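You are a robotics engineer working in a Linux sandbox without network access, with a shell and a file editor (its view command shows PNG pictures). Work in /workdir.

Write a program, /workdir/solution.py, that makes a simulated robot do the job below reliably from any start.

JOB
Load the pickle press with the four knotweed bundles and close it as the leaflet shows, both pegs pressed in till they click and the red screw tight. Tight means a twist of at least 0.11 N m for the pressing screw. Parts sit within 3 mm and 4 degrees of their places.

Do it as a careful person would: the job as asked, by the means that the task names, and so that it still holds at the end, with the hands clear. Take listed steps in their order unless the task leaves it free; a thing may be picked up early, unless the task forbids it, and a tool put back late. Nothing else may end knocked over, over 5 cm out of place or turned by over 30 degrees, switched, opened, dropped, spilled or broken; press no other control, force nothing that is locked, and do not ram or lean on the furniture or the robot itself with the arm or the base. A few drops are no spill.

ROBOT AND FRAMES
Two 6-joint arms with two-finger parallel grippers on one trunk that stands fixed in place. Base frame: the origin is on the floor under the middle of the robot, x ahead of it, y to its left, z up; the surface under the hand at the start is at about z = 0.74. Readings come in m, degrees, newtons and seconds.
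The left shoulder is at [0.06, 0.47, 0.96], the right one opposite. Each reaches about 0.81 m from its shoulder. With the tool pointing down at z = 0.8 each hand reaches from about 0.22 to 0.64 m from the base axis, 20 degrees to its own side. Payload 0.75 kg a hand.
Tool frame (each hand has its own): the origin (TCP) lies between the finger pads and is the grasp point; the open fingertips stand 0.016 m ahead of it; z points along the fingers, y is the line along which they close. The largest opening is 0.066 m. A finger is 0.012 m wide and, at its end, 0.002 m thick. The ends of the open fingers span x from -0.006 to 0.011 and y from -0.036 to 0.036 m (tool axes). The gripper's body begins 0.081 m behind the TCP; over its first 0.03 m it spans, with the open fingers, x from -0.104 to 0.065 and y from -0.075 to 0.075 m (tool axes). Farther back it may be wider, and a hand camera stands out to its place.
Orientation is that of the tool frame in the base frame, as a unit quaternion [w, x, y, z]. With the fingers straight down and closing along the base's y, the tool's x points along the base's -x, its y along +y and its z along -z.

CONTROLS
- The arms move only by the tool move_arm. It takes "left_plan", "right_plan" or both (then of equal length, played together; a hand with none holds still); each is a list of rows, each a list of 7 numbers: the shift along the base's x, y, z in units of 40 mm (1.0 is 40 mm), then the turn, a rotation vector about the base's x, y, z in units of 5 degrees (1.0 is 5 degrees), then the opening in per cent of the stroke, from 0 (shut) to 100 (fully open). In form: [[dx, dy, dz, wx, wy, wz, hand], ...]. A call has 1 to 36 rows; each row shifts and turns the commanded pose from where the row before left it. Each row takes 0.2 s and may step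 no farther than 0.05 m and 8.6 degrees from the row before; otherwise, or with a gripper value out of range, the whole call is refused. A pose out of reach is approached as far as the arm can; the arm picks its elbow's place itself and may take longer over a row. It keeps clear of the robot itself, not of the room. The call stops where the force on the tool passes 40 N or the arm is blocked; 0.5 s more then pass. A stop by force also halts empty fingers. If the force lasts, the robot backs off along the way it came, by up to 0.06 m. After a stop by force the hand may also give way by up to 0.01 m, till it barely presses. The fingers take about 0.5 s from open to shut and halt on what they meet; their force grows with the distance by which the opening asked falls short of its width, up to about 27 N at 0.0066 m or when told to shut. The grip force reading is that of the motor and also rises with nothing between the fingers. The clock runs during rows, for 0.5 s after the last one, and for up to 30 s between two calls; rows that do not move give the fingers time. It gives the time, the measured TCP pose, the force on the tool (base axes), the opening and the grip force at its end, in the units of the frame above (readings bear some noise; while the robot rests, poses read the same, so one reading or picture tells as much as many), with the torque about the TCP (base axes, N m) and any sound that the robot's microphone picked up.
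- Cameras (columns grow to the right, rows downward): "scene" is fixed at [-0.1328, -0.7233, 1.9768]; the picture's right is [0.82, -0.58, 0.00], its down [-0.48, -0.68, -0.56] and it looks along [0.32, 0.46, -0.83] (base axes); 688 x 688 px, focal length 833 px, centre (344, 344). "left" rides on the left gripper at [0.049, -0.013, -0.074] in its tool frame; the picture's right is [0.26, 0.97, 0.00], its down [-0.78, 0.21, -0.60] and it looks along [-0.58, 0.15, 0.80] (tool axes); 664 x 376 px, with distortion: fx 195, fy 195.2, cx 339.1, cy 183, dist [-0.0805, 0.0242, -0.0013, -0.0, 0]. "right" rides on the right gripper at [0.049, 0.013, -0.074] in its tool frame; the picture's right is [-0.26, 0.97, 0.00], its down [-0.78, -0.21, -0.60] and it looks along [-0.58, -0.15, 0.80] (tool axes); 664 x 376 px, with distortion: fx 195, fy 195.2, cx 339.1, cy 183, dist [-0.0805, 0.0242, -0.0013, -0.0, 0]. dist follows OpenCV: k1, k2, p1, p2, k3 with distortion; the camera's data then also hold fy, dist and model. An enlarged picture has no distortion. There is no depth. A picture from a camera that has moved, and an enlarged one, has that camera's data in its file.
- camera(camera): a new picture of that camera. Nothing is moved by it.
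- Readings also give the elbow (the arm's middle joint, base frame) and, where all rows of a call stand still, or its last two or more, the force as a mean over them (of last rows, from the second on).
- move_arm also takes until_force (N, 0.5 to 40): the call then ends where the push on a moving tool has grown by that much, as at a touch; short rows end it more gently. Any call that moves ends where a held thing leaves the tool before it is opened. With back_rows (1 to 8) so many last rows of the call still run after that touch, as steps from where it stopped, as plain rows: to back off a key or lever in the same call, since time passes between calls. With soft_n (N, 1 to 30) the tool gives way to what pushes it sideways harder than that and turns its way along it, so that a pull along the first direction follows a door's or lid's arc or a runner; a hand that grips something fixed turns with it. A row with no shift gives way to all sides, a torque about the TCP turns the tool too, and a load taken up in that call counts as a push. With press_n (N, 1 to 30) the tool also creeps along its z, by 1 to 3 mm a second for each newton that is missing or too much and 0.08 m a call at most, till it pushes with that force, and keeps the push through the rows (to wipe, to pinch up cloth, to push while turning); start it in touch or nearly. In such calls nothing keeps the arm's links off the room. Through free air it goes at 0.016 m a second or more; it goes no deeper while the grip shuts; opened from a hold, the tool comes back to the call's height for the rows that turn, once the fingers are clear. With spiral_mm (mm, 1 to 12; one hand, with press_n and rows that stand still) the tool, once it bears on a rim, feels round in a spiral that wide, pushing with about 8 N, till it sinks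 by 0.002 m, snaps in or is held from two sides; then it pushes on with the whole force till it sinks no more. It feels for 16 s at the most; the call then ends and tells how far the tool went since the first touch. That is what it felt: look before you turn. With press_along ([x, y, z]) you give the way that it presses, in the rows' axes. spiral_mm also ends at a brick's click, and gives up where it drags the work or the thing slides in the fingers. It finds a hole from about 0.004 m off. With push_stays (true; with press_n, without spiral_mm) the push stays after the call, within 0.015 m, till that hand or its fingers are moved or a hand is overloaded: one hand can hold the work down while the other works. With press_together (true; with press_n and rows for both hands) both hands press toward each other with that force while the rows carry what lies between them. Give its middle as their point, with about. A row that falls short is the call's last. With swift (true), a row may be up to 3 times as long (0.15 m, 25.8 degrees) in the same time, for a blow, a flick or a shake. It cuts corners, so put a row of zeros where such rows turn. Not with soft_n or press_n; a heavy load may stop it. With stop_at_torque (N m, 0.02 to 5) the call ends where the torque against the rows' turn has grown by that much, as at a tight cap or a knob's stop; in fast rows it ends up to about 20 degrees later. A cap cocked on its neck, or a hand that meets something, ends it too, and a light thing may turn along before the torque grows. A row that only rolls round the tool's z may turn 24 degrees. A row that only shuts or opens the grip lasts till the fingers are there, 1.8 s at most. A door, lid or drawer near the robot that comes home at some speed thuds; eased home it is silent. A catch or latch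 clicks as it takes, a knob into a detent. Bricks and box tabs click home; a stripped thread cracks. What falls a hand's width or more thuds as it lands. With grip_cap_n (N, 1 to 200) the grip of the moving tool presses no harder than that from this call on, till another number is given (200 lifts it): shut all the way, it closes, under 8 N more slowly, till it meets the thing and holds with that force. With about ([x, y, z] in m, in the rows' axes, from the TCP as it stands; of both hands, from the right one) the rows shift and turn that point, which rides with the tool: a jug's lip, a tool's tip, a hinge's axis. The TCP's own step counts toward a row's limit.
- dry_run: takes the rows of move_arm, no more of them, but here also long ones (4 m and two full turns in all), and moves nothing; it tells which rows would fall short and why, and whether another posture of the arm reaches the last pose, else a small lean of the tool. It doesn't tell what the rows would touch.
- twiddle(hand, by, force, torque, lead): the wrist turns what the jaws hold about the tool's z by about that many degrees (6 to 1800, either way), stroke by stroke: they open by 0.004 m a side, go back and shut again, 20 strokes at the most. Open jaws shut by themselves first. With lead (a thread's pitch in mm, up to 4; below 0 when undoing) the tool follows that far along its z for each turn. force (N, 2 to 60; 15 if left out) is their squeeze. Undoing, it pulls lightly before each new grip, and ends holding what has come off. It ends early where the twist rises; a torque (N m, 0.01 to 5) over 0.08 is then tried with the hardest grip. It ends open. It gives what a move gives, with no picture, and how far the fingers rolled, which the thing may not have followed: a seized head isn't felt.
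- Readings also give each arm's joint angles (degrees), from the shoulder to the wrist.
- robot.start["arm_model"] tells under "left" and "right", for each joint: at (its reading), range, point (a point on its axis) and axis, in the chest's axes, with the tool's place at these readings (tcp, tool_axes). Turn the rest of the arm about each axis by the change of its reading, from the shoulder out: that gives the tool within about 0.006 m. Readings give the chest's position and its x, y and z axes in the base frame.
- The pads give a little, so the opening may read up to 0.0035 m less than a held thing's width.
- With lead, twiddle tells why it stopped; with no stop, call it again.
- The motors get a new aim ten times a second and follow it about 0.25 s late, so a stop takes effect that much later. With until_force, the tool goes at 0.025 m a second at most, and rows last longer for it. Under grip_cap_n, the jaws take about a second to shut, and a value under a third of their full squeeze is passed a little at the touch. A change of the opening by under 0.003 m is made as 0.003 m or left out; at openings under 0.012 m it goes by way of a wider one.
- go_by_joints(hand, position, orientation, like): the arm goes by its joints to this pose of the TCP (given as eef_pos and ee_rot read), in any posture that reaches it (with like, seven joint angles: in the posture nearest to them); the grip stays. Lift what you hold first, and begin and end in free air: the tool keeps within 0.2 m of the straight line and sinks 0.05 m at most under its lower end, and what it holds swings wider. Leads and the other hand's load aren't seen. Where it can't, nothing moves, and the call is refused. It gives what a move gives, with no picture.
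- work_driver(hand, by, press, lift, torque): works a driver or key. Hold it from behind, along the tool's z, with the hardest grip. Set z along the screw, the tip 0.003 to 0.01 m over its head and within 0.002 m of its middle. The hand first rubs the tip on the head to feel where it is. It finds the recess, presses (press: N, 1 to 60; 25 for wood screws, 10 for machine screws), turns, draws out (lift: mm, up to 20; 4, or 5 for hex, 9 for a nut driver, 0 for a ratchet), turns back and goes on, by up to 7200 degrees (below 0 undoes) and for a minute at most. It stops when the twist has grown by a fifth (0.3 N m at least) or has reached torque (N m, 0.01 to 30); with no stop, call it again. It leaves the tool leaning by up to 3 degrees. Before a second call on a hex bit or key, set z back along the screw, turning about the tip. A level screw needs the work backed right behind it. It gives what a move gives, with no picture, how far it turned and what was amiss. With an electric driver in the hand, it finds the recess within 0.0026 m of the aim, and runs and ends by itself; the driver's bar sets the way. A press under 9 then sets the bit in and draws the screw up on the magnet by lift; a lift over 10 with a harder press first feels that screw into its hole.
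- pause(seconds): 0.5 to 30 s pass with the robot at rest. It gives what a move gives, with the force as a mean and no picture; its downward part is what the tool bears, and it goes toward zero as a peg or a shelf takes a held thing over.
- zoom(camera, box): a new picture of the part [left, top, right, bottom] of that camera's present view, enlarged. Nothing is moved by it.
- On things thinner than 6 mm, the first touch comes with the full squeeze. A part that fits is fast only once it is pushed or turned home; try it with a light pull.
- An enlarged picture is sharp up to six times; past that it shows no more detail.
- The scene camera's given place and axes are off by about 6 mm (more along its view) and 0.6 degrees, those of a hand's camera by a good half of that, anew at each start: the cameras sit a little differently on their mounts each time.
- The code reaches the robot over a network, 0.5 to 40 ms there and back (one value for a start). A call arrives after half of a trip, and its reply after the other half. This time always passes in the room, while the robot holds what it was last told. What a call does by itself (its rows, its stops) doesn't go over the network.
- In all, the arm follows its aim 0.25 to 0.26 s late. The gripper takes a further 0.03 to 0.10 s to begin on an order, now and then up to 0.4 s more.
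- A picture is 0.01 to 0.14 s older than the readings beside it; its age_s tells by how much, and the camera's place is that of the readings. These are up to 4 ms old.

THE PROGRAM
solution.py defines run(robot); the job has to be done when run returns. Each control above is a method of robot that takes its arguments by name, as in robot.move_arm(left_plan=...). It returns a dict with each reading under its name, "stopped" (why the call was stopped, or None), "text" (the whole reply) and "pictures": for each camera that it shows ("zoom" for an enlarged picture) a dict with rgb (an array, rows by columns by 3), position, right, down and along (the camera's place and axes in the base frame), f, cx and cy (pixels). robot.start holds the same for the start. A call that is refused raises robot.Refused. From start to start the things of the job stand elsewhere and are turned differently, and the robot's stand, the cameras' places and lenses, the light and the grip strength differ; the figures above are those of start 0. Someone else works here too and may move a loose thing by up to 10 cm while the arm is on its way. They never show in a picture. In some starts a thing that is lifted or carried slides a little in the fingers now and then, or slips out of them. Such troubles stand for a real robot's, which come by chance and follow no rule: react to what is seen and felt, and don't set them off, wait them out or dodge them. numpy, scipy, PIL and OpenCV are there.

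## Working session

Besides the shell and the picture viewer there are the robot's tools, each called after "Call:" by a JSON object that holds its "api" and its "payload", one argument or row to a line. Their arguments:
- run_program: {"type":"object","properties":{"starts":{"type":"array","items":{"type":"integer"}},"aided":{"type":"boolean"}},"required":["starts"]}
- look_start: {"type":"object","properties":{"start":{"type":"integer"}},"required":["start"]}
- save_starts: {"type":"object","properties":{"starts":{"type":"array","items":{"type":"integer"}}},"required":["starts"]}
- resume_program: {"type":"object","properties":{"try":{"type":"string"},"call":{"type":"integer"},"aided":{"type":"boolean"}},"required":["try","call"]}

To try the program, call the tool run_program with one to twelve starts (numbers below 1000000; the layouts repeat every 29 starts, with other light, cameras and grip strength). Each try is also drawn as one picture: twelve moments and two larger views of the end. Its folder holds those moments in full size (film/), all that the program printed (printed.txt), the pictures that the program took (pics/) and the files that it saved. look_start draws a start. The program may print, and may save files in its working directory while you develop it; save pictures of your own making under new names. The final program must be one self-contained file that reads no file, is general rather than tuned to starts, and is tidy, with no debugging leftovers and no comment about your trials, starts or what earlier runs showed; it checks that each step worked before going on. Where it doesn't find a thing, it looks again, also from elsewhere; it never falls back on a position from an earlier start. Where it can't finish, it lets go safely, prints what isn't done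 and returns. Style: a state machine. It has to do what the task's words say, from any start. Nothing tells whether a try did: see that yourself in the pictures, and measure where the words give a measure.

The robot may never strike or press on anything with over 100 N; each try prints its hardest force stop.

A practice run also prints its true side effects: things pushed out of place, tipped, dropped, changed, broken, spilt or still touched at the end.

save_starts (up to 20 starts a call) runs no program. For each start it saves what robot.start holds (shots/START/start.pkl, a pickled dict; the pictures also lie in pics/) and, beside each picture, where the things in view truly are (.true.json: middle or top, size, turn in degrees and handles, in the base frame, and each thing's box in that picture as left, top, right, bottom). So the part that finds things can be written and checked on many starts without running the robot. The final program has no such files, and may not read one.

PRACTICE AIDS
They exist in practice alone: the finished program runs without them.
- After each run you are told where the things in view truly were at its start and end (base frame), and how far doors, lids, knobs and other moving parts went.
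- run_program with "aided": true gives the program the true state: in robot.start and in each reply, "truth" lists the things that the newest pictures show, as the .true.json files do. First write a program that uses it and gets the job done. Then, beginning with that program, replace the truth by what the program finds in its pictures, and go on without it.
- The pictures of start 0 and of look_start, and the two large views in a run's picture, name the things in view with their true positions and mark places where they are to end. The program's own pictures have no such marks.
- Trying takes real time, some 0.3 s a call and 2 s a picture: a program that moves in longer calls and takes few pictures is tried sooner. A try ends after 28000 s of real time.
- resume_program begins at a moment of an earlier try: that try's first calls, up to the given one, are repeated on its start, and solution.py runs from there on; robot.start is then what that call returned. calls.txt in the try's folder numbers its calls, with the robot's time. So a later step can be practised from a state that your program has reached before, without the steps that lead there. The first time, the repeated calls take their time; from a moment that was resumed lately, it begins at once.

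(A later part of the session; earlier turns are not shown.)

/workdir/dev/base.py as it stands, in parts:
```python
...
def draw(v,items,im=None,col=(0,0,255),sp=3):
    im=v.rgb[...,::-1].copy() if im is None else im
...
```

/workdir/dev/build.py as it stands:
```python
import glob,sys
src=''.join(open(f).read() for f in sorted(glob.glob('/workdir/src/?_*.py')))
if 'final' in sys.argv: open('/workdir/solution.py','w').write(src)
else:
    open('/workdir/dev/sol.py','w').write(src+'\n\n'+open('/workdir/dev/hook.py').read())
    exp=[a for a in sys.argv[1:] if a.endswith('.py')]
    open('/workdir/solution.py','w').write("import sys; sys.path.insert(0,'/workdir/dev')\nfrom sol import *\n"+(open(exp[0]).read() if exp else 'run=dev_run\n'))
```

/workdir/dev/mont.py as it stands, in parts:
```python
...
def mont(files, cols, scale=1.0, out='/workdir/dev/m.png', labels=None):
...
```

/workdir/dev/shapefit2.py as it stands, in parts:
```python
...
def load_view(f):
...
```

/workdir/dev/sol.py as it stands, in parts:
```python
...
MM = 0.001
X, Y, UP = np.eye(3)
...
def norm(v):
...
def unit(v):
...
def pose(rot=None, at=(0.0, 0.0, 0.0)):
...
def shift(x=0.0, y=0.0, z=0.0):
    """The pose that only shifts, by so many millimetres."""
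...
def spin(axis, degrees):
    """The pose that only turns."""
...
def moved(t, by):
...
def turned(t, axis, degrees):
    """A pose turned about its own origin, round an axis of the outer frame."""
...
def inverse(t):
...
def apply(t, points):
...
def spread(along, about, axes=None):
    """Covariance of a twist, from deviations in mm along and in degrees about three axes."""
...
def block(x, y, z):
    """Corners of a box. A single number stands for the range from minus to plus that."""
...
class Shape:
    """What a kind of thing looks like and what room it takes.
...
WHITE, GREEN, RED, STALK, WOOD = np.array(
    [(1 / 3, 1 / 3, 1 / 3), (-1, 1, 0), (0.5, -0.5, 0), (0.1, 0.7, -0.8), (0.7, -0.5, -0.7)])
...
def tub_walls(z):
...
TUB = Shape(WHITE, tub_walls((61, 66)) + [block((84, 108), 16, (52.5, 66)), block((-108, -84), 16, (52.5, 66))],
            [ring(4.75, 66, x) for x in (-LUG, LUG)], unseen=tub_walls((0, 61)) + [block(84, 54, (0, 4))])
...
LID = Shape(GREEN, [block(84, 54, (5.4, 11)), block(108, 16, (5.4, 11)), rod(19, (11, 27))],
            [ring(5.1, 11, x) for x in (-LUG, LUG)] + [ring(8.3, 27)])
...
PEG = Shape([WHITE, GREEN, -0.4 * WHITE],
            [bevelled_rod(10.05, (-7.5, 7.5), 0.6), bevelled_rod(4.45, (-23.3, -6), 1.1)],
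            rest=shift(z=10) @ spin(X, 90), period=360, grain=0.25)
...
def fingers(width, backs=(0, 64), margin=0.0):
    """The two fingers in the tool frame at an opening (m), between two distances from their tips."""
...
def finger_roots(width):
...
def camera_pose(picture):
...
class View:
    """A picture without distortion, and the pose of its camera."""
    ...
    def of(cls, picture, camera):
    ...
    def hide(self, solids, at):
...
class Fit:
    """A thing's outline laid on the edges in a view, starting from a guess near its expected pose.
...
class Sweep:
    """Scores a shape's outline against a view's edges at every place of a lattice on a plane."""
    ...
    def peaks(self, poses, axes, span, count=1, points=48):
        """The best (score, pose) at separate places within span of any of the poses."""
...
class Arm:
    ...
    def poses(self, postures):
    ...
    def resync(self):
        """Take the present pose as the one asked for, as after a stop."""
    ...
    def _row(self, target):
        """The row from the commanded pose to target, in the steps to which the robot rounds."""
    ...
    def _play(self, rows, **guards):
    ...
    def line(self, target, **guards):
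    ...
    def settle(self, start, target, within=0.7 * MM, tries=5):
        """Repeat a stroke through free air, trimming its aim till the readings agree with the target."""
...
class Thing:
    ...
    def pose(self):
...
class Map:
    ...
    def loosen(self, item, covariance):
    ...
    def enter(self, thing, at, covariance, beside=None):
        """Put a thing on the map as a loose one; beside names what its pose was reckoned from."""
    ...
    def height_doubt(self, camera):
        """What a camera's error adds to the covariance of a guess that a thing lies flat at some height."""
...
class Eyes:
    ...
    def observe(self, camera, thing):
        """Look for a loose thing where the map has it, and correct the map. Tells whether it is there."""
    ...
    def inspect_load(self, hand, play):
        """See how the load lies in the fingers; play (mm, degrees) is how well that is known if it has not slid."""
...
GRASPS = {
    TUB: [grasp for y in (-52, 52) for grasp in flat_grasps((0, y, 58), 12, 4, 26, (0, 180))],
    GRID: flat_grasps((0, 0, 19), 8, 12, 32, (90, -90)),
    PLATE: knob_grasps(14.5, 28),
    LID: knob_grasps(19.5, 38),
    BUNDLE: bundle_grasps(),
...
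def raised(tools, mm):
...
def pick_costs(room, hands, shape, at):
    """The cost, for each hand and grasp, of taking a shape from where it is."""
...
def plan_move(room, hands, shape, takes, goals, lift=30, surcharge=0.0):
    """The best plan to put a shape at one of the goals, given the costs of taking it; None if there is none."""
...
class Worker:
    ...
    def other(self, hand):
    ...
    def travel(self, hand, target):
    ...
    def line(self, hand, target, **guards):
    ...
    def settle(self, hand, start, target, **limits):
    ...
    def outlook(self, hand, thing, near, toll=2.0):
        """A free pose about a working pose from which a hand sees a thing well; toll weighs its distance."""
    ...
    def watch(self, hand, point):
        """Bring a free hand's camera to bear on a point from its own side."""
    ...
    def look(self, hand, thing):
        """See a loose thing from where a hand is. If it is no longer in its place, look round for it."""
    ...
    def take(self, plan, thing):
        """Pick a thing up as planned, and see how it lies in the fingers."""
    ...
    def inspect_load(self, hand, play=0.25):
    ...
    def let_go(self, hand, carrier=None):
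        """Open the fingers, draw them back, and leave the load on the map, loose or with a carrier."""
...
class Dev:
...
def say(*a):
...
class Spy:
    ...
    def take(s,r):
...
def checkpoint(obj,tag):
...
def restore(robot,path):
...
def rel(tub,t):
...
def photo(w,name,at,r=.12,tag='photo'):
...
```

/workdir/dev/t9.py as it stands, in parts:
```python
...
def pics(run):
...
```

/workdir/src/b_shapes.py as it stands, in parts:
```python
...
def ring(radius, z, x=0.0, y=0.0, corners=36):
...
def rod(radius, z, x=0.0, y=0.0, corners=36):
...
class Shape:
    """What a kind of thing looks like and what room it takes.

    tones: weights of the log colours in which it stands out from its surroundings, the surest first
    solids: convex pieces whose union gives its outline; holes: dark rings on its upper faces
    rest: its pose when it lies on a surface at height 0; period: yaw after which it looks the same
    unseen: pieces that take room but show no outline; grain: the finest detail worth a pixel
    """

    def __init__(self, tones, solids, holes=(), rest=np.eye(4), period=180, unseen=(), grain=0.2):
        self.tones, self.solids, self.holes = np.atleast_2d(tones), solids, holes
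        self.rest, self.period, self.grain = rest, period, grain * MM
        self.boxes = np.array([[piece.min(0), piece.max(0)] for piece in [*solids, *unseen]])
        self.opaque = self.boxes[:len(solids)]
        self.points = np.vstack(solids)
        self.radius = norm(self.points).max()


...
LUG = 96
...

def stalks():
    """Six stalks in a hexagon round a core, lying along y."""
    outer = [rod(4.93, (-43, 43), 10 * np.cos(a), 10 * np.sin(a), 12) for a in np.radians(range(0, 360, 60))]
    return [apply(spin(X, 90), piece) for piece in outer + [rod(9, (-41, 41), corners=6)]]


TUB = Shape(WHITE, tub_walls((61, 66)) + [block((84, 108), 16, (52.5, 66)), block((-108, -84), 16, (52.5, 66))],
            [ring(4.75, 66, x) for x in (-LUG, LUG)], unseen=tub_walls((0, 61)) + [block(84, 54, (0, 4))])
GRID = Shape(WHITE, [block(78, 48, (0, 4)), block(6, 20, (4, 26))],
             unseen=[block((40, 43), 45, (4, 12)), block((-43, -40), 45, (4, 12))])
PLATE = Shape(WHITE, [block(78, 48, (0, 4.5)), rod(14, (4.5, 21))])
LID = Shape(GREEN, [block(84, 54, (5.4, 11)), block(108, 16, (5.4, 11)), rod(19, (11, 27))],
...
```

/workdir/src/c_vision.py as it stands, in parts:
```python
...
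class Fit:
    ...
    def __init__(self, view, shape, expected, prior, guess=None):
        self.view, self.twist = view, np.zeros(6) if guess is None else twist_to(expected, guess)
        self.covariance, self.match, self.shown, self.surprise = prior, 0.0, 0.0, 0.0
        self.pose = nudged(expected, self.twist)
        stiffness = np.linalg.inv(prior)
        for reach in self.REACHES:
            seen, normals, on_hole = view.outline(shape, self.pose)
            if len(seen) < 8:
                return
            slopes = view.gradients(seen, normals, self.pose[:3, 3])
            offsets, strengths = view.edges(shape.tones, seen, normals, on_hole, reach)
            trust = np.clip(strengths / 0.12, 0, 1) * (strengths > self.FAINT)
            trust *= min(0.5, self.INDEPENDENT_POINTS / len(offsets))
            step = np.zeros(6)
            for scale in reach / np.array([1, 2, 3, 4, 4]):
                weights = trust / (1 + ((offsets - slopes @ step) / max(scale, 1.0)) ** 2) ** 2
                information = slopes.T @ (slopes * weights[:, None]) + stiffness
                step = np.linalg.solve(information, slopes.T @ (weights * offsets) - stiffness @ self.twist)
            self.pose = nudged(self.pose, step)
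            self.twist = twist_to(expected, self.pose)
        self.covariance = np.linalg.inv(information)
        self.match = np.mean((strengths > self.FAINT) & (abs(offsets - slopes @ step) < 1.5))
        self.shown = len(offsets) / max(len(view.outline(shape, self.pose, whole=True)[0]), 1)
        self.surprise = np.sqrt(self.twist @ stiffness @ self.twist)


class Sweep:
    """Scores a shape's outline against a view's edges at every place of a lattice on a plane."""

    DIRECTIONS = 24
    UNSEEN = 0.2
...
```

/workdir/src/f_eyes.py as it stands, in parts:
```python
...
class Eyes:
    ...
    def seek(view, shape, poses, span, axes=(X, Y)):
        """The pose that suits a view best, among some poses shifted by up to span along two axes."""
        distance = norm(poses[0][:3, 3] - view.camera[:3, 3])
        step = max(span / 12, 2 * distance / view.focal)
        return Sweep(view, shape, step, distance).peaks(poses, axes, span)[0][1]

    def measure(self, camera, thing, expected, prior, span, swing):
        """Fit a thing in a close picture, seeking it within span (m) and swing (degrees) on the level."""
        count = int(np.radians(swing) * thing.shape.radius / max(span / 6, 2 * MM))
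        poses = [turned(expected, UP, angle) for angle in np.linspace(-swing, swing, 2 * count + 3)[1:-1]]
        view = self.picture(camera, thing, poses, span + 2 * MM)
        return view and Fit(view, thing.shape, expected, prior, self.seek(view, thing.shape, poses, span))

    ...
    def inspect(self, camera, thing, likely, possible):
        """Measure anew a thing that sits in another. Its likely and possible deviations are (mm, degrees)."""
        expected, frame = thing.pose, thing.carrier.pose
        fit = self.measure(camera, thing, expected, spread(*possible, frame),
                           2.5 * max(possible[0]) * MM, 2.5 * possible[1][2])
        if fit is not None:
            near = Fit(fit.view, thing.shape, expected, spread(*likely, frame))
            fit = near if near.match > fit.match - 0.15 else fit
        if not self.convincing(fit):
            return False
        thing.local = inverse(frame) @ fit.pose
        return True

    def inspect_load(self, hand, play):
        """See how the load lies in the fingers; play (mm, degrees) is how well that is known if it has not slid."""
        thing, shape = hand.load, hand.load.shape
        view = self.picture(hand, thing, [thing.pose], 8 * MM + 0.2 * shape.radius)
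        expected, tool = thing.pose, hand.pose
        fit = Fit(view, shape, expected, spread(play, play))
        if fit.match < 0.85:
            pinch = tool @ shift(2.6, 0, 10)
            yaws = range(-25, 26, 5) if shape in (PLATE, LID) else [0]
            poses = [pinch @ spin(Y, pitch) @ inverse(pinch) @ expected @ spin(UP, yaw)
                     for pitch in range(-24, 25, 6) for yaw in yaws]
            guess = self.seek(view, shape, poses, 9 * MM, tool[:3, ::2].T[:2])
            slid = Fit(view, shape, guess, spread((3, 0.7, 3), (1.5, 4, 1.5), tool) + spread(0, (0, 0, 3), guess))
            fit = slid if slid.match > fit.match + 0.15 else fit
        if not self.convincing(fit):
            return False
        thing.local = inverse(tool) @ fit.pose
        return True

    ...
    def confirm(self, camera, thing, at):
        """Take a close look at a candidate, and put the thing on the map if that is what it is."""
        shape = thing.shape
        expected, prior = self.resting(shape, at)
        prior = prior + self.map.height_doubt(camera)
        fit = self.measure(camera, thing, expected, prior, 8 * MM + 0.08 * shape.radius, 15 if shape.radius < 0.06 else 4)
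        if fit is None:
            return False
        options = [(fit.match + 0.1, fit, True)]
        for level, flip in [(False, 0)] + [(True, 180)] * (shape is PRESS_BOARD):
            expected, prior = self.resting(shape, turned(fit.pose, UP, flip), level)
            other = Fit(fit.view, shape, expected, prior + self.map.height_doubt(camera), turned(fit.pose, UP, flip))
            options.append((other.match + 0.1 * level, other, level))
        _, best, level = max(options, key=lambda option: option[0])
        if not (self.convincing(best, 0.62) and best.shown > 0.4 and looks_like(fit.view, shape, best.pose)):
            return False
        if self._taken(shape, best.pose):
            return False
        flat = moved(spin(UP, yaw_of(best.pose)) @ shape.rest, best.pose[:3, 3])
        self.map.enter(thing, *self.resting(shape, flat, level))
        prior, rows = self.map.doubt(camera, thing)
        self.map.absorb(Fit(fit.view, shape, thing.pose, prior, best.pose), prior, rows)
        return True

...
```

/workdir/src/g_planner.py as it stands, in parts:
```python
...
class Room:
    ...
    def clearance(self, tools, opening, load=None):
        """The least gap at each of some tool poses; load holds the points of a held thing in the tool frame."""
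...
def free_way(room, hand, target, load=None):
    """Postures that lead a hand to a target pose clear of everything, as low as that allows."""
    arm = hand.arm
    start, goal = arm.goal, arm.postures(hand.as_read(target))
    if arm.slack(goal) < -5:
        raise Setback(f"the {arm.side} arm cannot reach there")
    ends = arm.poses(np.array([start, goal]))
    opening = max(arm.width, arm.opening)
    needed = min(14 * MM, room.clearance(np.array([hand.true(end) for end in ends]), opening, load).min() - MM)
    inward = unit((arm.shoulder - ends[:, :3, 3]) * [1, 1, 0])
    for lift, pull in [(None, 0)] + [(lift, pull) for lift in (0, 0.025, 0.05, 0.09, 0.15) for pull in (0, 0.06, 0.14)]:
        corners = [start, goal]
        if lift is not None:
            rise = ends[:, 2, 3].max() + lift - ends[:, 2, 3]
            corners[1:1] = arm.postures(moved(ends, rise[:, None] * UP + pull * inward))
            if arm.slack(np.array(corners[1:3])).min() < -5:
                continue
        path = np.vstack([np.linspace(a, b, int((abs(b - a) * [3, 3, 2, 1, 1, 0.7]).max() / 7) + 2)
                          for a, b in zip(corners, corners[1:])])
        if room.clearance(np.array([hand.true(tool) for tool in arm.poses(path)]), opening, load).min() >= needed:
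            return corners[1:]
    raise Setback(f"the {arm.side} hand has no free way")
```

Call:
{"api": "resume_program", "payload": {
  "try": "027_start4",
  "call": 368,
  "aided": true
}}

```text
start 4: the program crashed; ended at 530 s after 6 calls; force stops 0; side effects: none; picture: runs/028_start4/film.png
truly, at the start (base frame, m): pickle press tub middle [0.409, 0.067, 0.773], turned -143.0 degrees; drain grid middle [0.391, 0.267, 0.761], turned 0.0 degrees; knotweed bundle middle [0.306, 0.415, 0.762], turned 11.0 degrees; knotweed bundle middle [0.364, 0.394, 0.762], turned -2.0 degrees; knotweed bundle middle [0.418, 0.39, 0.762], turned 1.0 degrees; knotweed bundle middle [0.507, 0.439, 0.761], turned 131.0 degrees; pressing plate middle [0.368, -0.116, 0.758], turned 2.0 degrees; pickle press lid middle [0.387, -0.248, 0.761], turned 3.0 degrees; locking peg middle [0.348, -0.361, 0.758], turned -87.0 degrees; locking peg middle [0.539, -0.077, 0.75], turned -104.0 degrees; pressing screw middle [0.337, -0.459, 0.753], turned 33.0 degrees; pickle press board middle [0.386, -0.232, 0.754], turned -87.0 degrees; knotweed bundle board middle [0.391, 0.329, 0.744], turned -90.0 degrees; pickle press leaflet middle [0.679, 0.041, 0.873], turned -89.0 degrees
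truly, at the end (base frame, m): pickle press tub middle [0.362, 0.053, 0.773], turned -161.0 degrees; drain grid middle [0.359, 0.054, 0.757], turned -161.0 degrees; knotweed bundle middle [0.381, 0.06, 0.762], turned 19.0 degrees; knotweed bundle middle [0.305, 0.03, 0.762], turned 20.0 degrees; knotweed bundle middle [0.418, 0.07, 0.762], turned -159.0 degrees; knotweed bundle middle [0.339, 0.048, 0.762], turned -161.0 degrees; pressing plate middle [0.363, 0.055, 0.786], turned 19.0 degrees; pickle press lid middle [0.375, 0.071, 0.819], turned -167.0 degrees; locking peg middle [0.346, -0.361, 0.758], turned -177.0 degrees; locking peg middle [0.539, -0.077, 0.75], turned -104.0 degrees; pressing screw middle [0.337, -0.459, 0.753], turned 33.0 degrees; knotweed bundle board middle [0.391, 0.329, 0.744], turned -90.0 degrees; pickle press leaflet middle [0.679, 0.041, 0.873], turned -89.0 degrees; pickle press board middle [0.386, -0.232, 0.754], turned -87.0 degrees
Traceback (most recent call last):
  File "solution.py", line 7, in run
    lid.local=shift(z=60.5)@spin(UP,round(yaw_of(lid.local)/180)*180); w.map.loosen(tub,spread((4,4,0),(0,0,1))); w.look(w.hands[0],lid)
                                                                                                                  ~~~~~~^^^^^^^^^^^^^^^^
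  File "/workdir/dev/sol.py", line 1375, in look
    raise Setback(f"the {thing.name} is not where it was")
sol.Setback: the lid is not where it was
```

```bash
cd /workdir; cat runs/028_start4/dev.txt | cut -c1-190; python3 dev/mont.py 4 0.55 $(ls runs/028_start4/v/*.jpg | tail -12)
```

```text
[369 530]  measure left lid span 13/3 match 0.36 shown 1.00 surp 5.9 [ 9.   7.2  2.4  0.  -0.5 -5. ] err [ 1.2 -3.7 -3.7] yaw 2.9
[374 530] cands [] t 72
```

View /workdir/dev/m.png

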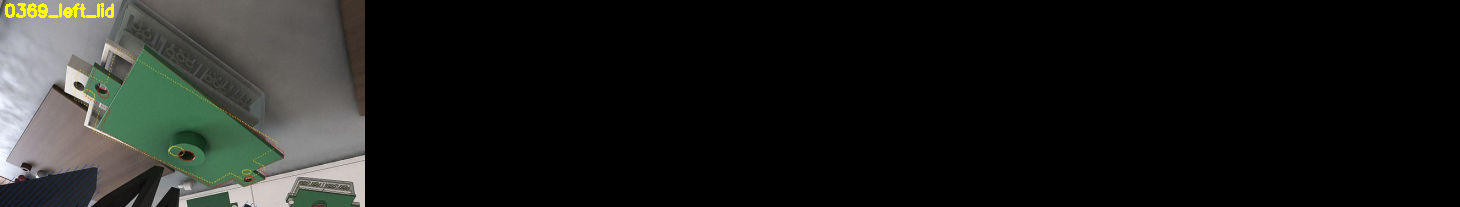

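```bash
cd /workdir
cat > dev/x5.py <<'EOF'
def short(r): return [l[:330] for l in r['text'].split('\n') if not l.startswith(('left','right','chest','clock'))]
def feel(w,h,force,radius):
    a=h.arm; a._play([a._row(a.commanded)]*2,press_n=force,spiral_mm=radius,press_along=list(-h.local[2,:3])); a.resync(); a.trim[:]=0
    say('FEEL',short(a.reply),'F',a.force)
def true(*shapes): say('TRUE',[(x['centre'],x['yaw'],x['tilt']) for s in shapes for x in Dev.truth[s]])
def run(robot):
    robot=Spy(robot); w=restore(robot,'/workdir/runs/021_start4/ck_plate_274.pkl'); N=w.N; w.eyes.cameras=[w.scene,*w.hands]
    t=lid=N['lid']; tub=N['tub']; room=w.room(t); entry=6
    seats=np.array([shift(z=60.6)@spin(UP,a) for a in (0,180)])
    p=plan_move(room,w.hands,t.shape,pick_costs(room,w.hands,t.shape,t.pose),tub.pose@seats,entry+30,np.array([g.cost for g in GRASPS[t.shape]]))
    h=p.hand; seat=inverse(tub.pose)@p.goal; o=w.other(h)
    at=t.pose
    for _ in range(3):
        try: w.take(p,t); break
        except Setback as e:
            say('SETBACK',e); w.map.enter(t,at,spread((8,8,1),(1,1,8))); w.line(h,raised(h.pose,30))
    w.inspect_load(h,.7)
    errs=[(1.2,1.2,.5),(-1.2,-1.2,-.5),(1.2,-1.2,.5),(0,0,0),(0,0,0),(0,0,0)]
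    w.watch(o,apply(tub.pose,UP*.07))
    for ex,ey,ea in errs:
        w.map.loosen(tub,spread((2,2,0),(0,0,1))); w.look(o,tub)
        E=shift(ex,ey)@spin(UP,ea)
        def P(z): return tub.pose@seat@E@shift(z=z)@inverse(t.local)
        w.travel(h,P(36)); w.inspect_load(h); w.eyes.observe(o,t)
        w.settle(h,P(30),P(16),within=MM,tries=2); w.inspect_load(h); w.eyes.observe(o,t); w.settle(h,P(30),P(16),within=MM,tries=3)
        w.line(h,P(5)); say('held',rel(tub,t))
        for _ in range(3):
            feel(w,h,8,4); w.inspect_load(h); say('held',rel(tub,t)); true(LID,TUB)
            top=apply(inverse(tub.pose)@t.pose,block(79,49,(0,0)))[:,2].max()*1000-60.6; say('top %.1f'%top)
            if top<2.7: break
        if not ex and top<2.7: break
        w.line(h,raised(h.pose,35)); w.travel(h,moved(h.pose,.13*unit((h.arm.shoulder-h.pose[:3,3])*[1,1,0])))
    w.let_go(h,tub); lid.local=seat
    w.map.loosen(tub,spread((4,4,0),(0,0,1))); w.look(o,lid)
    for t,x in ((N['peg0'],96),(N['peg0'],-96)):
        seats=np.array([shift(x,0,60.5+11+7.5+6)@spin(UP,a) for a in range(0,360,15)])
        room=w.room(t)
        p=plan_move(room,w.hands,PEG,pick_costs(room,w.hands,PEG,t.pose),tub.pose@seats,30,np.array([g.cost for g in GRASPS[PEG]]))
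        if p is None: say('NO PLAN',t.name,t.pose[:3,:].round(2)); continue
        h=p.hand; seat=shift(z=-6)@inverse(tub.pose)@p.goal
        w.take(p,t); w.inspect_load(h,.7)
        tgt=lambda mm=0: raised(tub.pose@seat@inverse(t.local),mm)
        w.travel(h,w.outlook(h,lid,tgt(45))); w.inspect_load(h); w.look(h,lid)
        w.travel(h,tgt(36)); w.settle(h,tgt(36),tgt(23),tries=2); w.inspect_load(h); w.eyes.observe(h,lid)
        w.settle(h,tgt(34),tgt(20))
        for z in (15,11,7,3,0):
            w.line(h,tgt(z)); say('held',rel(tub,t))
        photo(w,h.name,t.pose[:3,3],.03); photo(w,'scene',t.pose[:3,3],.06); true(PEG,TUB)
        feel(w,h,8,3); w.inspect_load(h); say('held',rel(tub,t)); true(PEG,TUB)
        w.let_go(h,tub); photo(w,'scene',t.pose[:3,3],.06); true(PEG,TUB)
        checkpoint(w,'pegheld')
        return
EOF
python3 dev/build.py dev/x5.py
```

```text
(no output)
```

Call:
{"api": "resume_program", "payload": {
  "try": "021_start4",
  "call": 274,
  "aided": true
}}

```text
start 4: the program crashed; ended at 462 s after 38 calls; force stops 0; side effects: pickle lid is still touched; picture: runs/029_start4/film.png
truly, at the start (base frame, m): pickle press tub middle [0.409, 0.067, 0.773], turned -143.0 degrees; drain grid middle [0.391, 0.267, 0.761], turned 0.0 degrees; knotweed bundle middle [0.306, 0.415, 0.762], turned 11.0 degrees; knotweed bundle middle [0.364, 0.394, 0.762], turned -2.0 degrees; knotweed bundle middle [0.418, 0.39, 0.762], turned 1.0 degrees; knotweed bundle middle [0.507, 0.439, 0.761], turned 131.0 degrees; pressing plate middle [0.368, -0.116, 0.758], turned 2.0 degrees; pickle press lid middle [0.387, -0.248, 0.761], turned 3.0 degrees; locking peg middle [0.348, -0.361, 0.758], turned -87.0 degrees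; locking peg middle [0.539, -0.077, 0.75], turned -104.0 degrees; pressing screw middle [0.337, -0.459, 0.753], turned 33.0 degrees; pickle press board middle [0.386, -0.232, 0.754], turned -87.0 degrees; knotweed bundle board middle [0.391, 0.329, 0.744], turned -90.0 degrees; pickle press leaflet middle [0.679, 0.041, 0.873], turned -89.0 degrees
truly, at the end (base frame, m): pickle press tub middle [0.362, 0.049, 0.773], turned -160.0 degrees; drain grid middle [0.36, 0.05, 0.757], turned -160.0 degrees; knotweed bundle middle [0.382, 0.057, 0.762], turned 19.0 degrees; knotweed bundle middle [0.305, 0.026, 0.762], turned 21.0 degrees; knotweed bundle middle [0.418, 0.067, 0.762], turned -158.0 degrees; knotweed bundle middle [0.34, 0.044, 0.762], turned -160.0 degrees; pressing plate middle [0.363, 0.052, 0.786], turned 20.0 degrees; pickle press lid middle [0.313, -0.07, 0.821], turned -162.0 degrees; locking peg middle [0.346, -0.361, 0.758], turned -177.0 degrees; locking peg middle [0.539, -0.077, 0.75], turned -104.0 degrees; pressing screw middle [0.337, -0.459, 0.753], turned 33.0 degrees; pickle press board middle [0.386, -0.232, 0.754], turned -87.0 degrees; knotweed bundle board middle [0.391, 0.329, 0.744], turned -90.0 degrees; pickle press leaflet middle [0.679, 0.041, 0.873], turned -89.0 degrees
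Traceback (most recent call last):
  File "solution.py", line 23, in run
    w.map.loosen(tub,spread((2,2,0),(0,0,1))); w.look(o,tub)
                                               ~~~~~~^^^^^^^
  File "/workdir/dev/sol.py", line 1375, in look
    raise Setback(f"the {thing.name} is not where it was")
sol.Setback: the tub is not where it was
```

```bash
cd /workdir; sed -n '12,200p' runs/029_start4/dev.txt | grep -v "travel\|settle\|measure left"| sed 's/line right.*lag/lag/' | cut -c1-330
```

```text
[284 409]  measure right lid span 3/1 match 1.00 shown 0.60 surp 1.1 [ 0.1  0.1 -0.3  0.1  0.3  0.3] err [ 0.9 -1.3  0.2] yaw 0.4
[285 410] grip right 0.0 -> 37.4 33.1
[286 412] lag [2.1 0.2 3.2] F [-0.9 -0.3 -5.2] w 37.4
[286 412] TOOK lid right yaw lean roll 60 18 0 cost 1.9
[287 412] inhand True [ 0.5  0.   0.9 -0.1  0.1 -0.4]
[288 415] KEY left joints allow a turn about the tool's z of [170.0, -180.0]
[292 425] inhand True [ 2.3  0.1  0.8  0.8  7.4 -1.4]
[296 430] inhand True [ 2.3  0.1  0.9  0.8  7.4 -1.3]
[301 438] lag [-0.  -0.2 -0.2] F [1.4 2.2 0.5] w 37.4
[301 438] held [-1.  -1.  65.8] yaw 0.5 tilt 0.1
[302 456] KEY the right tool went since the first touch [0.001, -0.004, -0.0018]
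[302 456] FEEL ['the right tool went since the first touch: [0.001, -0.004, -0.0018]'] F [-10.7 -12.    6.8]
[303 456] inhand True [ 2.3  0.1 -0.9  0.2  7.4 -0.2]
[303 456] held [-0.2 -4.4 59.6] yaw 0.4 tilt 0.2
[303 456] TRUE [([0.363, 0.049, 0.813], -160.0, 0), ([0.362, 0.049, 0.773], -160.0, 0)]
[303 456] top -0.8
[304 458] lag [-6.3  4.8 18.7] F [-0.2  0.2 -4.4] w 37.4
[311 460] cands [0.32 0.31 0.29] t 54
[312 460] confirm tub True [0.36 0.05 0.74]
```

```bash
cd /workdir/dev; cat > t13.py <<'EOF'
from t9 import *
import re
A=Shape(WHITE,TUB.solids,TUB.holes)
tops=tub_walls((65.9,66))+[block((84,108),16,(65.9,66)),block((-108,-84),16,(65.9,66))]
B=Shape(WHITE,tops,TUB.holes)
C=Shape(WHITE,tub_walls((64,66))+[block((84,108),16,(64,66)),block((-108,-84),16,(64,66))],TUB.holes)
obs=[]
def add(run,calls,at,yaw):
    P=pics(run)
    for c in calls: obs.append((run,c,P[c],moved(spin(UP,yaw),[*at,.74])))
add('026_start4',[290,294,309],(.361,.053),19)
add('027_start4',[291],(.361,.053),19); add('027_start4',[308],(.365,.058),20); add('027_start4',[354],(.368,.063),21)
add('021_start4',[112,127,159,198,233,236,258,261,273],(.361,.053),19)
add('025_start4',[290,306],(.361,.053),19)
ims=[]
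w=sol.restore(None,'/workdir/runs/021_start4/ck_plate_274.pkl')
import glob
for run,c,f,T in obs:
    j=load_view(f); h=w.hands[0] if glob.glob(f'/workdir/runs/{run}/v/{c:04d}_left*') else w.hands[1]
    read=camera_pose(j)@inverse(h.rated_mount); v=View.of(j,h.true(read)@h.mount)
    v.hide(fingers(.034,margin=3)+finger_roots(.034),h.true(read))
    d=norm(T[:3,3]-v.camera[:3,3]); out=[]
    for sh in (A,B,C):
        G=Sweep(v,sh,.001,d).peaks([turned(T,UP,a) for a in (-2,-1,0,1,2)],(X,Y),.008)[0][1]
        ft=Fit(v,sh,T,spread(4,1.5),G); out.append('%.2f %s'%(ft.match,(ft.twist[:3]*1000).round(1)))
        if c in (290,112,233): ims.append(draw(v,[(sh,ft.pose)]))
    print(run,c,' | '.join(out))
mont(ims[:9],3,.75)
EOF
python3 t13.py
```

```text
026_start4 290 0.78 [0.7 2.4 0.3] | 1.00 [0.8 2.1 0.3] | 0.65 [ 1.3  1.6 -0. ]
026_start4 294 0.37 [ 1.  -1.6 -3.3] | 0.50 [ 0.7  0.2 -0.9] | 0.39 [ 0.9 -0.7 -2.2]
026_start4 309 0.35 [ 1.5 -1.2 -3.1] | 0.45 [1.2 1.8 0.5] | 0.37 [ 1.3 -0.5 -2. ]
027_start4 291 0.79 [0.7 2.5 0.6] | 1.00 [0.8 2.2 0.5] | 0.65 [1.2 1.7 0.2]
027_start4 308 0.75 [0.6 2.8 0.5] | 0.94 [0.6 2.6 0.4] | 0.64 [1.1 2.  0.1]
027_start4 354 0.64 [ 2.1  1.5 -0.7] | 0.88 [0.9 2.7 0.5] | 0.60 [1.5 2.2 0. ]
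021_start4 112 0.85 [-1.6  1.5  0.1] | 0.93 [-1.5  1.2  0.2] | 0.76 [-1.6  1.  -0.2]
021_start4 127 0.80 [-0.5 -0.1 -0.1] | 0.88 [-0.8 -0.5 -0.1] | 0.68 [-0.8 -0.3 -0.1]
021_start4 159 0.82 [ 0.2  0.9 -2. ] | 0.94 [-0.1  1.  -2.2] | 0.68 [-0.1  1.1 -2.3]
021_start4 198 0.74 [-0.   1.3 -0.2] | 0.90 [-0.   1.1 -0.2] | 0.58 [ 0.3  1.1 -0.2]
021_start4 233 0.68 [-2.  -0.  -0.5] | 0.85 [ 0.1 -0.2 -1.5] | 0.62 [ 0.3  0.  -1.4]
021_start4 236 0.91 [ 0.   0.2 -1.2] | 0.98 [-0.   0.1 -1.4] | 0.77 [ 0.   0.1 -1.3]
021_start4 258 0.62 [-0.2  0.8 -1.3] | 0.71 [-0.1  0.7 -0.9] | 0.43 [ 0.1 -0.9 -0.2]
021_start4 261 0.56 [-0.5  0.6 -0.7] | 0.65 [-0.5  0.5 -0.7] | 0.59 [-0.5  0.6 -0.7]
021_start4 273 0.94 [-0.3  0.2 -0.5] | 0.71 [-0.3  0.1 -0.4] | 0.61 [-0.3  0.2 -0.4]
025_start4 290 0.35 [ 0.7  0.6 -0.1] | 0.21 [ 0.1 -0.2 -0.7] | 0.24 [ 0.5 -0.1 -0.2]
025_start4 306 0.58 [ 0.7  1.  -1. ] | 0.57 [ 0.7  1.3 -1. ] | 0.39 [ 0.6  1.2 -1. ]
```

View /workdir/dev/m.png

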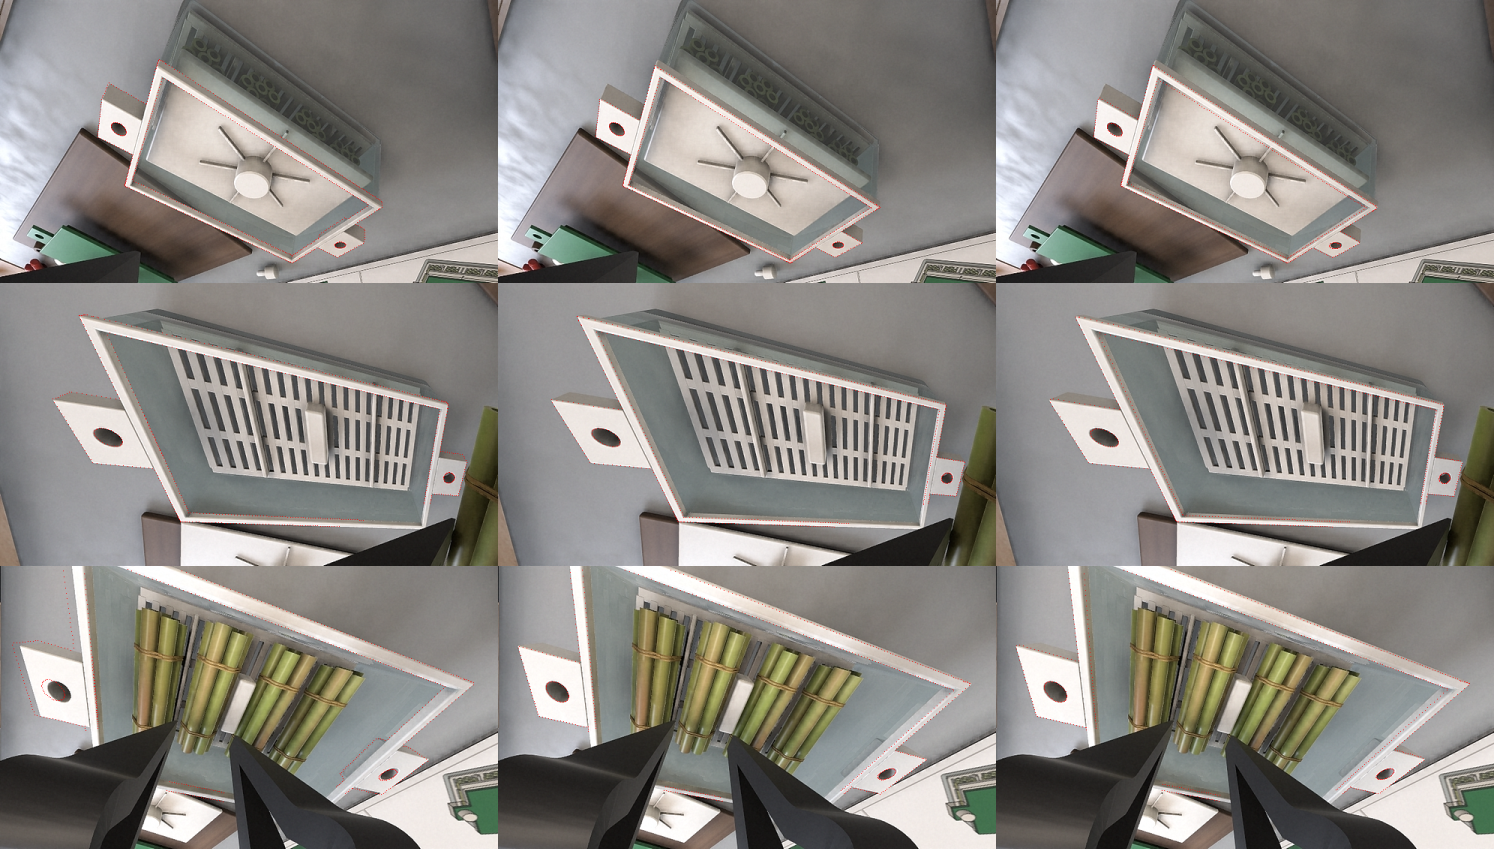

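```bash
cd /workdir; python3 - <<'EOF'
p='/workdir/src/b_shapes.py'; s=open(p).read()
s=s.replace('''    unseen: pieces that take room but show no outline; grain: the finest detail worth a pixel
    """

    def __init__(self, tones, solids, holes=(), rest=np.eye(4), period=180, unseen=(), grain=0.2):
        self.tones, self.solids, self.holes = np.atleast_2d(tones), solids, holes
''','''    unseen: pieces that take room but show no outline; grain: the finest detail worth a pixel
    lit: the pieces that show instead where only the upper faces catch the light
    """

    def __init__(self, tones, solids, holes=(), rest=np.eye(4), period=180, unseen=(), grain=0.2, lit=None):
        self.tones, self.solids, self.holes = np.atleast_2d(tones), solids, holes
        self.guises = [self] if lit is None else [Shape(tones, lit, holes), self]
''')
s=s.replace('''TUB = Shape(WHITE, tub_walls((61, 66)) + [block((84, 108), 16, (52.5, 66)), block((-108, -84), 16, (52.5, 66))],
            [ring(4.75, 66, x) for x in (-LUG, LUG)], unseen=tub_walls((0, 61)) + [block(84, 54, (0, 4))])
''','''TUB = Shape(WHITE, tub_walls((61, 66)) + lugs((52.5, 66)), [ring(4.75, 66, x) for x in (-LUG, LUG)],
            unseen=tub_walls((0, 61)) + [block(84, 54, (0, 4))], lit=tub_walls((65.9, 66)) + lugs((65.9, 66)))
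''')
s=s.replace('''def stalks():''','''def lugs(z):
    return [block((84, 108), 16, z), block((-108, -84), 16, z)]


def stalks():''')
s=s.replace('''             unseen=[block((40, 43), 45, (4, 12)), block((-43, -40), 45, (4, 12))])
PLATE = Shape(WHITE, [block(78, 48, (0, 4.5)), rod(14, (4.5, 21))])''','''             unseen=[block((40, 43), 45, (4, 12)), block((-43, -40), 45, (4, 12))],
             lit=[block(78, 48, (3.9, 4)), block(6, 20, (4, 26))])
PLATE = Shape(WHITE, [block(78, 48, (0, 4.5)), rod(14, (4.5, 21))],
              lit=[block(78, 48, (4.4, 4.5)), rod(14, (4.5, 21))])''')
open(p,'w').write(s)
p='/workdir/src/c_vision.py'; s=open(p).read()
s=s.replace('''        self.surprise = np.sqrt(self.twist @ stiffness @ self.twist)
''','''        self.surprise = np.sqrt(self.twist @ stiffness @ self.twist)

    @classmethod
    def best(cls, view, shape, expected, prior, guesses=(None,)):
        fits = [cls(view, guise, expected, prior, guess) for guise in shape.guises for guess in guesses]
        return max(fits, key=lambda fit: fit.match - 0.01 * fit.surprise)
''')
open(p,'w').write(s)
p='/workdir/src/f_eyes.py'; s=open(p).read()
s=s.replace("Sweep(view, shape, step, distance).peaks(poses, axes, span)","Sweep(view, shape.guises[0], step, distance).peaks(poses, axes, span)")
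s=s.replace("Fit(view, thing.shape, expected, prior, self.seek(view, thing.shape, poses, span))","Fit.best(view, thing.shape, expected, prior, (None, self.seek(view, thing.shape, poses, span)))")
s=s.replace("near = Fit(","near = Fit.best(").replace("fit = Fit(view, shape, expected, spread(play","fit = Fit.best(view, shape, expected, spread(play").replace("slid = Fit(","slid = Fit.best(")
s=s.replace("other = Fit(fit.view, shape, expected, prior + self.map.height_doubt(camera), turned(fit.pose, UP, flip))","other = Fit.best(fit.view, shape, expected, prior + self.map.height_doubt(camera),\n                             [turned(fit.pose, UP, flip)])")
s=s.replace("Fit(fit.view, shape, thing.pose, prior, best.pose)","Fit.best(fit.view, shape, thing.pose, prior, [best.pose])")
open(p,'w').write(s)
p='/workdir/src/g_planner.py'; s=open(p).read()
s=s.replace('''    needed = min(14 * MM, room.clearance(np.array([hand.true(end) for end in ends]), opening, load).min() - MM)
''','''    gaps = room.clearance(np.array([hand.true(end) for end in ends]), opening, load)
''')
s=s.replace('''        if room.clearance(np.array([hand.true(tool) for tool in arm.poses(path)]), opening, load).min() >= needed:
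''','''        tools = arm.poses(path)
        needed = (gaps - 2 * MM + 0.25 * norm(tools[:, None, :3, 3] - ends[:, :3, 3])).min(1)
        needed = np.minimum(needed, 20 * MM if load is None else 30 * MM)
        if (room.clearance(np.array([hand.true(tool) for tool in tools]), opening, load) >= needed).all():
''')
open(p,'w').write(s)
EOF
sed -i 's/errs=\[(1.2,1.2,.5),(-1.2,-1.2,-.5),(1.2,-1.2,.5),/errs=[(-1.5,-1.5,-.7),(1.5,-1.5,.7),/' dev/x5.py; python3 dev/build.py dev/x5.py
```

```text
(no output)
```

Call:
{"api": "resume_program", "payload": {
  "try": "021_start4",
  "call": 274,
  "aided": true
}}

```text
start 4: the program crashed; ended at 504 s after 46 calls; force stops 0; side effects: pickle lid is still touched; picture: runs/030_start4/film.png
truly, at the start (base frame, m): pickle press tub middle [0.409, 0.067, 0.773], turned -143.0 degrees; drain grid middle [0.391, 0.267, 0.761], turned 0.0 degrees; knotweed bundle middle [0.306, 0.415, 0.762], turned 11.0 degrees; knotweed bundle middle [0.364, 0.394, 0.762], turned -2.0 degrees; knotweed bundle middle [0.418, 0.39, 0.762], turned 1.0 degrees; knotweed bundle middle [0.507, 0.439, 0.761], turned 131.0 degrees; pressing plate middle [0.368, -0.116, 0.758], turned 2.0 degrees; pickle press lid middle [0.387, -0.248, 0.761], turned 3.0 degrees; locking peg middle [0.348, -0.361, 0.758], turned -87.0 degrees; locking peg middle [0.539, -0.077, 0.75], turned -104.0 degrees; pressing screw middle [0.337, -0.459, 0.753], turned 33.0 degrees; pickle press board middle [0.386, -0.232, 0.754], turned -87.0 degrees; knotweed bundle board middle [0.391, 0.329, 0.744], turned -90.0 degrees; pickle press leaflet middle [0.679, 0.041, 0.873], turned -89.0 degrees
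truly, at the end (base frame, m): pickle press tub middle [0.359, 0.043, 0.773], turned -163.0 degrees; drain grid middle [0.357, 0.044, 0.757], turned -163.0 degrees; pressing plate middle [0.361, 0.045, 0.786], turned 17.0 degrees; pickle press lid middle [0.359, 0.042, 0.814], turned -163.0 degrees; locking peg middle [0.346, -0.361, 0.758], turned -177.0 degrees; locking peg middle [0.539, -0.077, 0.75], turned -104.0 degrees; pressing screw middle [0.337, -0.459, 0.753], turned 33.0 degrees; knotweed bundle board middle [0.391, 0.329, 0.744], turned -90.0 degrees; pickle press board middle [0.386, -0.232, 0.754], turned -87.0 degrees; pickle press leaflet middle [0.679, 0.041, 0.873], turned -89.0 degrees
Traceback (most recent call last):
  File "solution.py", line 34, in run
    w.line(h,raised(h.pose,35)); w.travel(h,moved(h.pose,.13*unit((h.arm.shoulder-h.pose[:3,3])*[1,1,0])))
    ~~~~~~^^^^^^^^^^^^^^^^^^^^^
  File "/workdir/dev/sol.py", line 1504, in new
    r=old(self,*a,**k); after(self,r,*a,**k); return r
  File "/workdir/dev/sol.py", line 1324, in line
    self.check(hand, hand.arm.line(hand.as_read(target), **guards))
                     ~~~~~~~~~~~~~^^^^^^^^^^^^^^^^^^^^^^^^^^^^^^^^
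  File "/workdir/dev/sol.py", line 627, in line
    return self.follow(self.straight(self.poses(self.goal), target), **guards)
                       ~~~~~~~~~~~~~^^^^^^^^^^^^^^^^^^^^^^^^^^^^^^^
  File "/workdir/dev/sol.py", line 623, in straight
    raise Setback(f"the {self.side} arm cannot follow the way")
sol.Setback: the right arm cannot follow the way
```

```bash
cd /workdir; sed -n '12,200p' runs/030_start4/dev.txt | grep -v "travel\|settle"| sed 's/line right.*lag/lag/' | cut -c1-200
```

```text
[286 413]  measure right lid span 3/1 match 0.99 shown 0.61 surp 1.2 [ 0.2 -0.1 -0.3  0.1  0.3  0.3] err [ 1.  -1.4  0.3] yaw 0.4
[287 414] grip right 0.0 -> 37.4 32.7
[288 416] lag [1.  0.4 2.3] F [ 0.   0.7 -4.5] w 37.4
[288 416] TOOK lid right yaw lean roll 60 18 0 cost 1.9
[289 416] inhand True [-0.2  0.   0.6 -0.1 -0.2 -0.4]
[290 419] KEY left joints allow a turn about the tool's z of [170.0, -180.0]
[291 419]  measure left tub span 16/4 match 1.00 shown 1.00 surp 0.8 [ 1.3  1.9  1.1  0.3 -0.6  0. ] err [0.7 2.2 0.1] yaw 0.2
[294 428] inhand True [-0.4 -0.1  0.8 -0.1 -0.2 -0.4]
[295 428]  measure left lid span 16/4 match 0.89 shown 0.91 surp 1.9 [ 3.5 -1.9  0.3  1.   1.7  0.9] err [ 0.1 -1.7 -1.8] yaw -0.0
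[298 432] inhand True [-0.4 -0.1  0.8 -0.  -0.1 -0.4]
[299 432]  measure left lid span 6/2 match 0.92 shown 0.91 surp 0.3 [ 0.3 -0.3 -0.3 -0.1  0.1 -0. ] err [-0.9 -0.5 -1.2] yaw -0.0
[301 437] lag [-0.  -0.3 -1.3] F [0.8 2.8 1.1] w 37.4
[301 437] held [ 1.7  1.8 66.9] yaw -0.9 tilt 0.1
[302 454] KEY the right tool went since the first touch [-0.0014, -0.0093, -0.0045]
[302 454] FEEL ['the right tool went since the first touch: [-0.0014, -0.0093, -0.0045]'] F [ 5.8 11.2  7.5]
[303 454] inhand True [ 0.5 -0.  -1.   0.2  2.4  0.4]
[303 454] held [-1.4 -2.8 62.7] yaw -2.3 tilt 4.7
[303 454] TRUE [([0.361, 0.05, 0.817], -163.0, 3), ([0.361, 0.05, 0.773], -162.0, 0)]
[303 454] top 6.6
[304 471] FEEL ['the right tool went since the first touch: [-0.0004, -0.0048, -0.0025]'] F [ -4.2 -11.2  12.6]
[305 471] inhand True [ 0.3 -0.4 -0.2  2.3 -0.1 -1.2]
[305 471] held [-2.  -7.6 60.3] yaw -3.4 tilt 1.2
[305 471] TRUE [([0.362, 0.046, 0.813], -165.0, 0), ([0.362, 0.045, 0.773], -165.0, 0)]
[305 471] top 0.8
[306 473] lag [ 8.4  3.7 27.8] F [ 0.6 -0.2 -6.1] w 37.4
[308 476]  measure left tub span 8/3 match 0.88 shown 1.00 surp 5.1 [-2.2 -8.2  0.6  0.1 -0.2 -3.3] err [-2.4  1.6 -0.4] yaw -0.3
[310 479] inhand True [ 3.4  0.1 -0.1  2.  10.7 -7.9]
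[311 479]  measure left lid span 5/1 match 0.91 shown 0.91 surp 3.4 [-1.   1.4 -0.5 -0.8 -0.4 -0.4] err [-1.   3.6 -0.6] yaw -0.3
[314 484] inhand True [ 4.3  0.1  0.3  2.3 12.9 -8.7]
[315 484]  measure left lid span 5/1 match 0.94 shown 0.86 surp 1.5 [-1.3  0.6  0.2 -0.3 -0.1 -0.1] err [-1.5  1.9 -1.2] yaw -0.3
[318 490] lag [ 0.1  0.1 -1.6] F [-2.7 -5.2  2.8] w 36.7
[318 490] held [-1.6  1.3 67.2] yaw 0.9 tilt 0.2
[319 504] STOP stopped in row 2 (right hand): it sank and bears again, or is held from two sides; the commanded pose is now the measured one
[319 504] KEY right hand out of reach, approached as far as the arm can row 2 (row 2: joint 6 at its end (1 is at the shoulder); short by 0.0 m and 0.0 degrees)
[319 504] KEY stopped in row 2 (right hand) it sank and bears again, or is held from two sides; the commanded pose is now the measured one
[319 504] FEEL ['the right tool went since the first touch: [0.0016, -0.0071, -0.0071]', 'stopped in row 2 (right hand): it sank and bears again, or is held from two sides; the commanded pose is now t
[320 504] inhand True [  4.2  -0.1  -1.    3.8  12.7 -12.9]
[320 504] held [-0.3 -3.  59.8] yaw 0.6 tilt 0.9
[320 504] TRUE [([0.359, 0.042, 0.814], -163.0, 0), ([0.359, 0.043, 0.773], -163.0, 0)]
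[320 504] top -0.0
```

```bash
cd /workdir
sed -i 's/; a.trim\[:\]=0//; s/errs=\[(-1.5,-1.5,-.7),(1.5,-1.5,.7),/errs=[/' dev/x5.py; sed -i 's/w.map.loosen(tub,spread((4,4,0),(0,0,1))); w.look(o,lid)/w.map.loosen(tub,spread((6,6,0),(0,0,3))); w.look(o,lid); checkpoint(w,"lid")/' dev/x5.py;  python3 dev/build.py dev/x5.py
```

```text
(no output)
```

Call:
{"api": "resume_program", "payload": {
  "try": "021_start4",
  "call": 274,
  "aided": true
}}

```text
start 4: the program crashed; ended at 495 s after 42 calls; force stops 0; side effects: pickle lid is still touched; picture: runs/031_start4/film.png
truly, at the start (base frame, m): pickle press tub middle [0.409, 0.067, 0.773], turned -143.0 degrees; drain grid middle [0.391, 0.267, 0.761], turned 0.0 degrees; knotweed bundle middle [0.306, 0.415, 0.762], turned 11.0 degrees; knotweed bundle middle [0.364, 0.394, 0.762], turned -2.0 degrees; knotweed bundle middle [0.418, 0.39, 0.762], turned 1.0 degrees; knotweed bundle middle [0.507, 0.439, 0.761], turned 131.0 degrees; pressing plate middle [0.368, -0.116, 0.758], turned 2.0 degrees; pickle press lid middle [0.387, -0.248, 0.761], turned 3.0 degrees; locking peg middle [0.348, -0.361, 0.758], turned -87.0 degrees; locking peg middle [0.539, -0.077, 0.75], turned -104.0 degrees; pressing screw middle [0.337, -0.459, 0.753], turned 33.0 degrees; pickle press board middle [0.386, -0.232, 0.754], turned -87.0 degrees; knotweed bundle board middle [0.391, 0.329, 0.744], turned -90.0 degrees; pickle press leaflet middle [0.679, 0.041, 0.873], turned -89.0 degrees
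truly, at the end (base frame, m): pickle press tub middle [0.36, 0.041, 0.773], turned -155.0 degrees; drain grid middle [0.358, 0.042, 0.757], turned -155.0 degrees; knotweed bundle middle [0.379, 0.051, 0.762], turned 25.0 degrees; knotweed bundle middle [0.306, 0.013, 0.762], turned 26.0 degrees; knotweed bundle middle [0.415, 0.064, 0.762], turned -152.0 degrees; knotweed bundle middle [0.338, 0.034, 0.762], turned -155.0 degrees; pressing plate middle [0.361, 0.044, 0.786], turned 25.0 degrees; pickle press lid middle [0.314, -0.082, 0.822], turned -152.0 degrees; locking peg middle [0.346, -0.361, 0.758], turned -177.0 degrees; locking peg middle [0.539, -0.077, 0.75], turned -104.0 degrees; pressing screw middle [0.337, -0.459, 0.753], turned 33.0 degrees; pickle press board middle [0.386, -0.232, 0.754], turned -87.0 degrees; knotweed bundle board middle [0.391, 0.329, 0.744], turned -90.0 degrees; pickle press leaflet middle [0.679, 0.041, 0.873], turned -89.0 degrees
Traceback (most recent call last):
  File "solution.py", line 23, in run
    w.map.loosen(tub,spread((2,2,0),(0,0,1))); w.look(o,tub)
                                               ~~~~~~^^^^^^^
  File "/workdir/dev/sol.py", line 1392, in look
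    raise Setback(f"the {thing.name} is not where it was")
sol.Setback: the tub is not where it was
```

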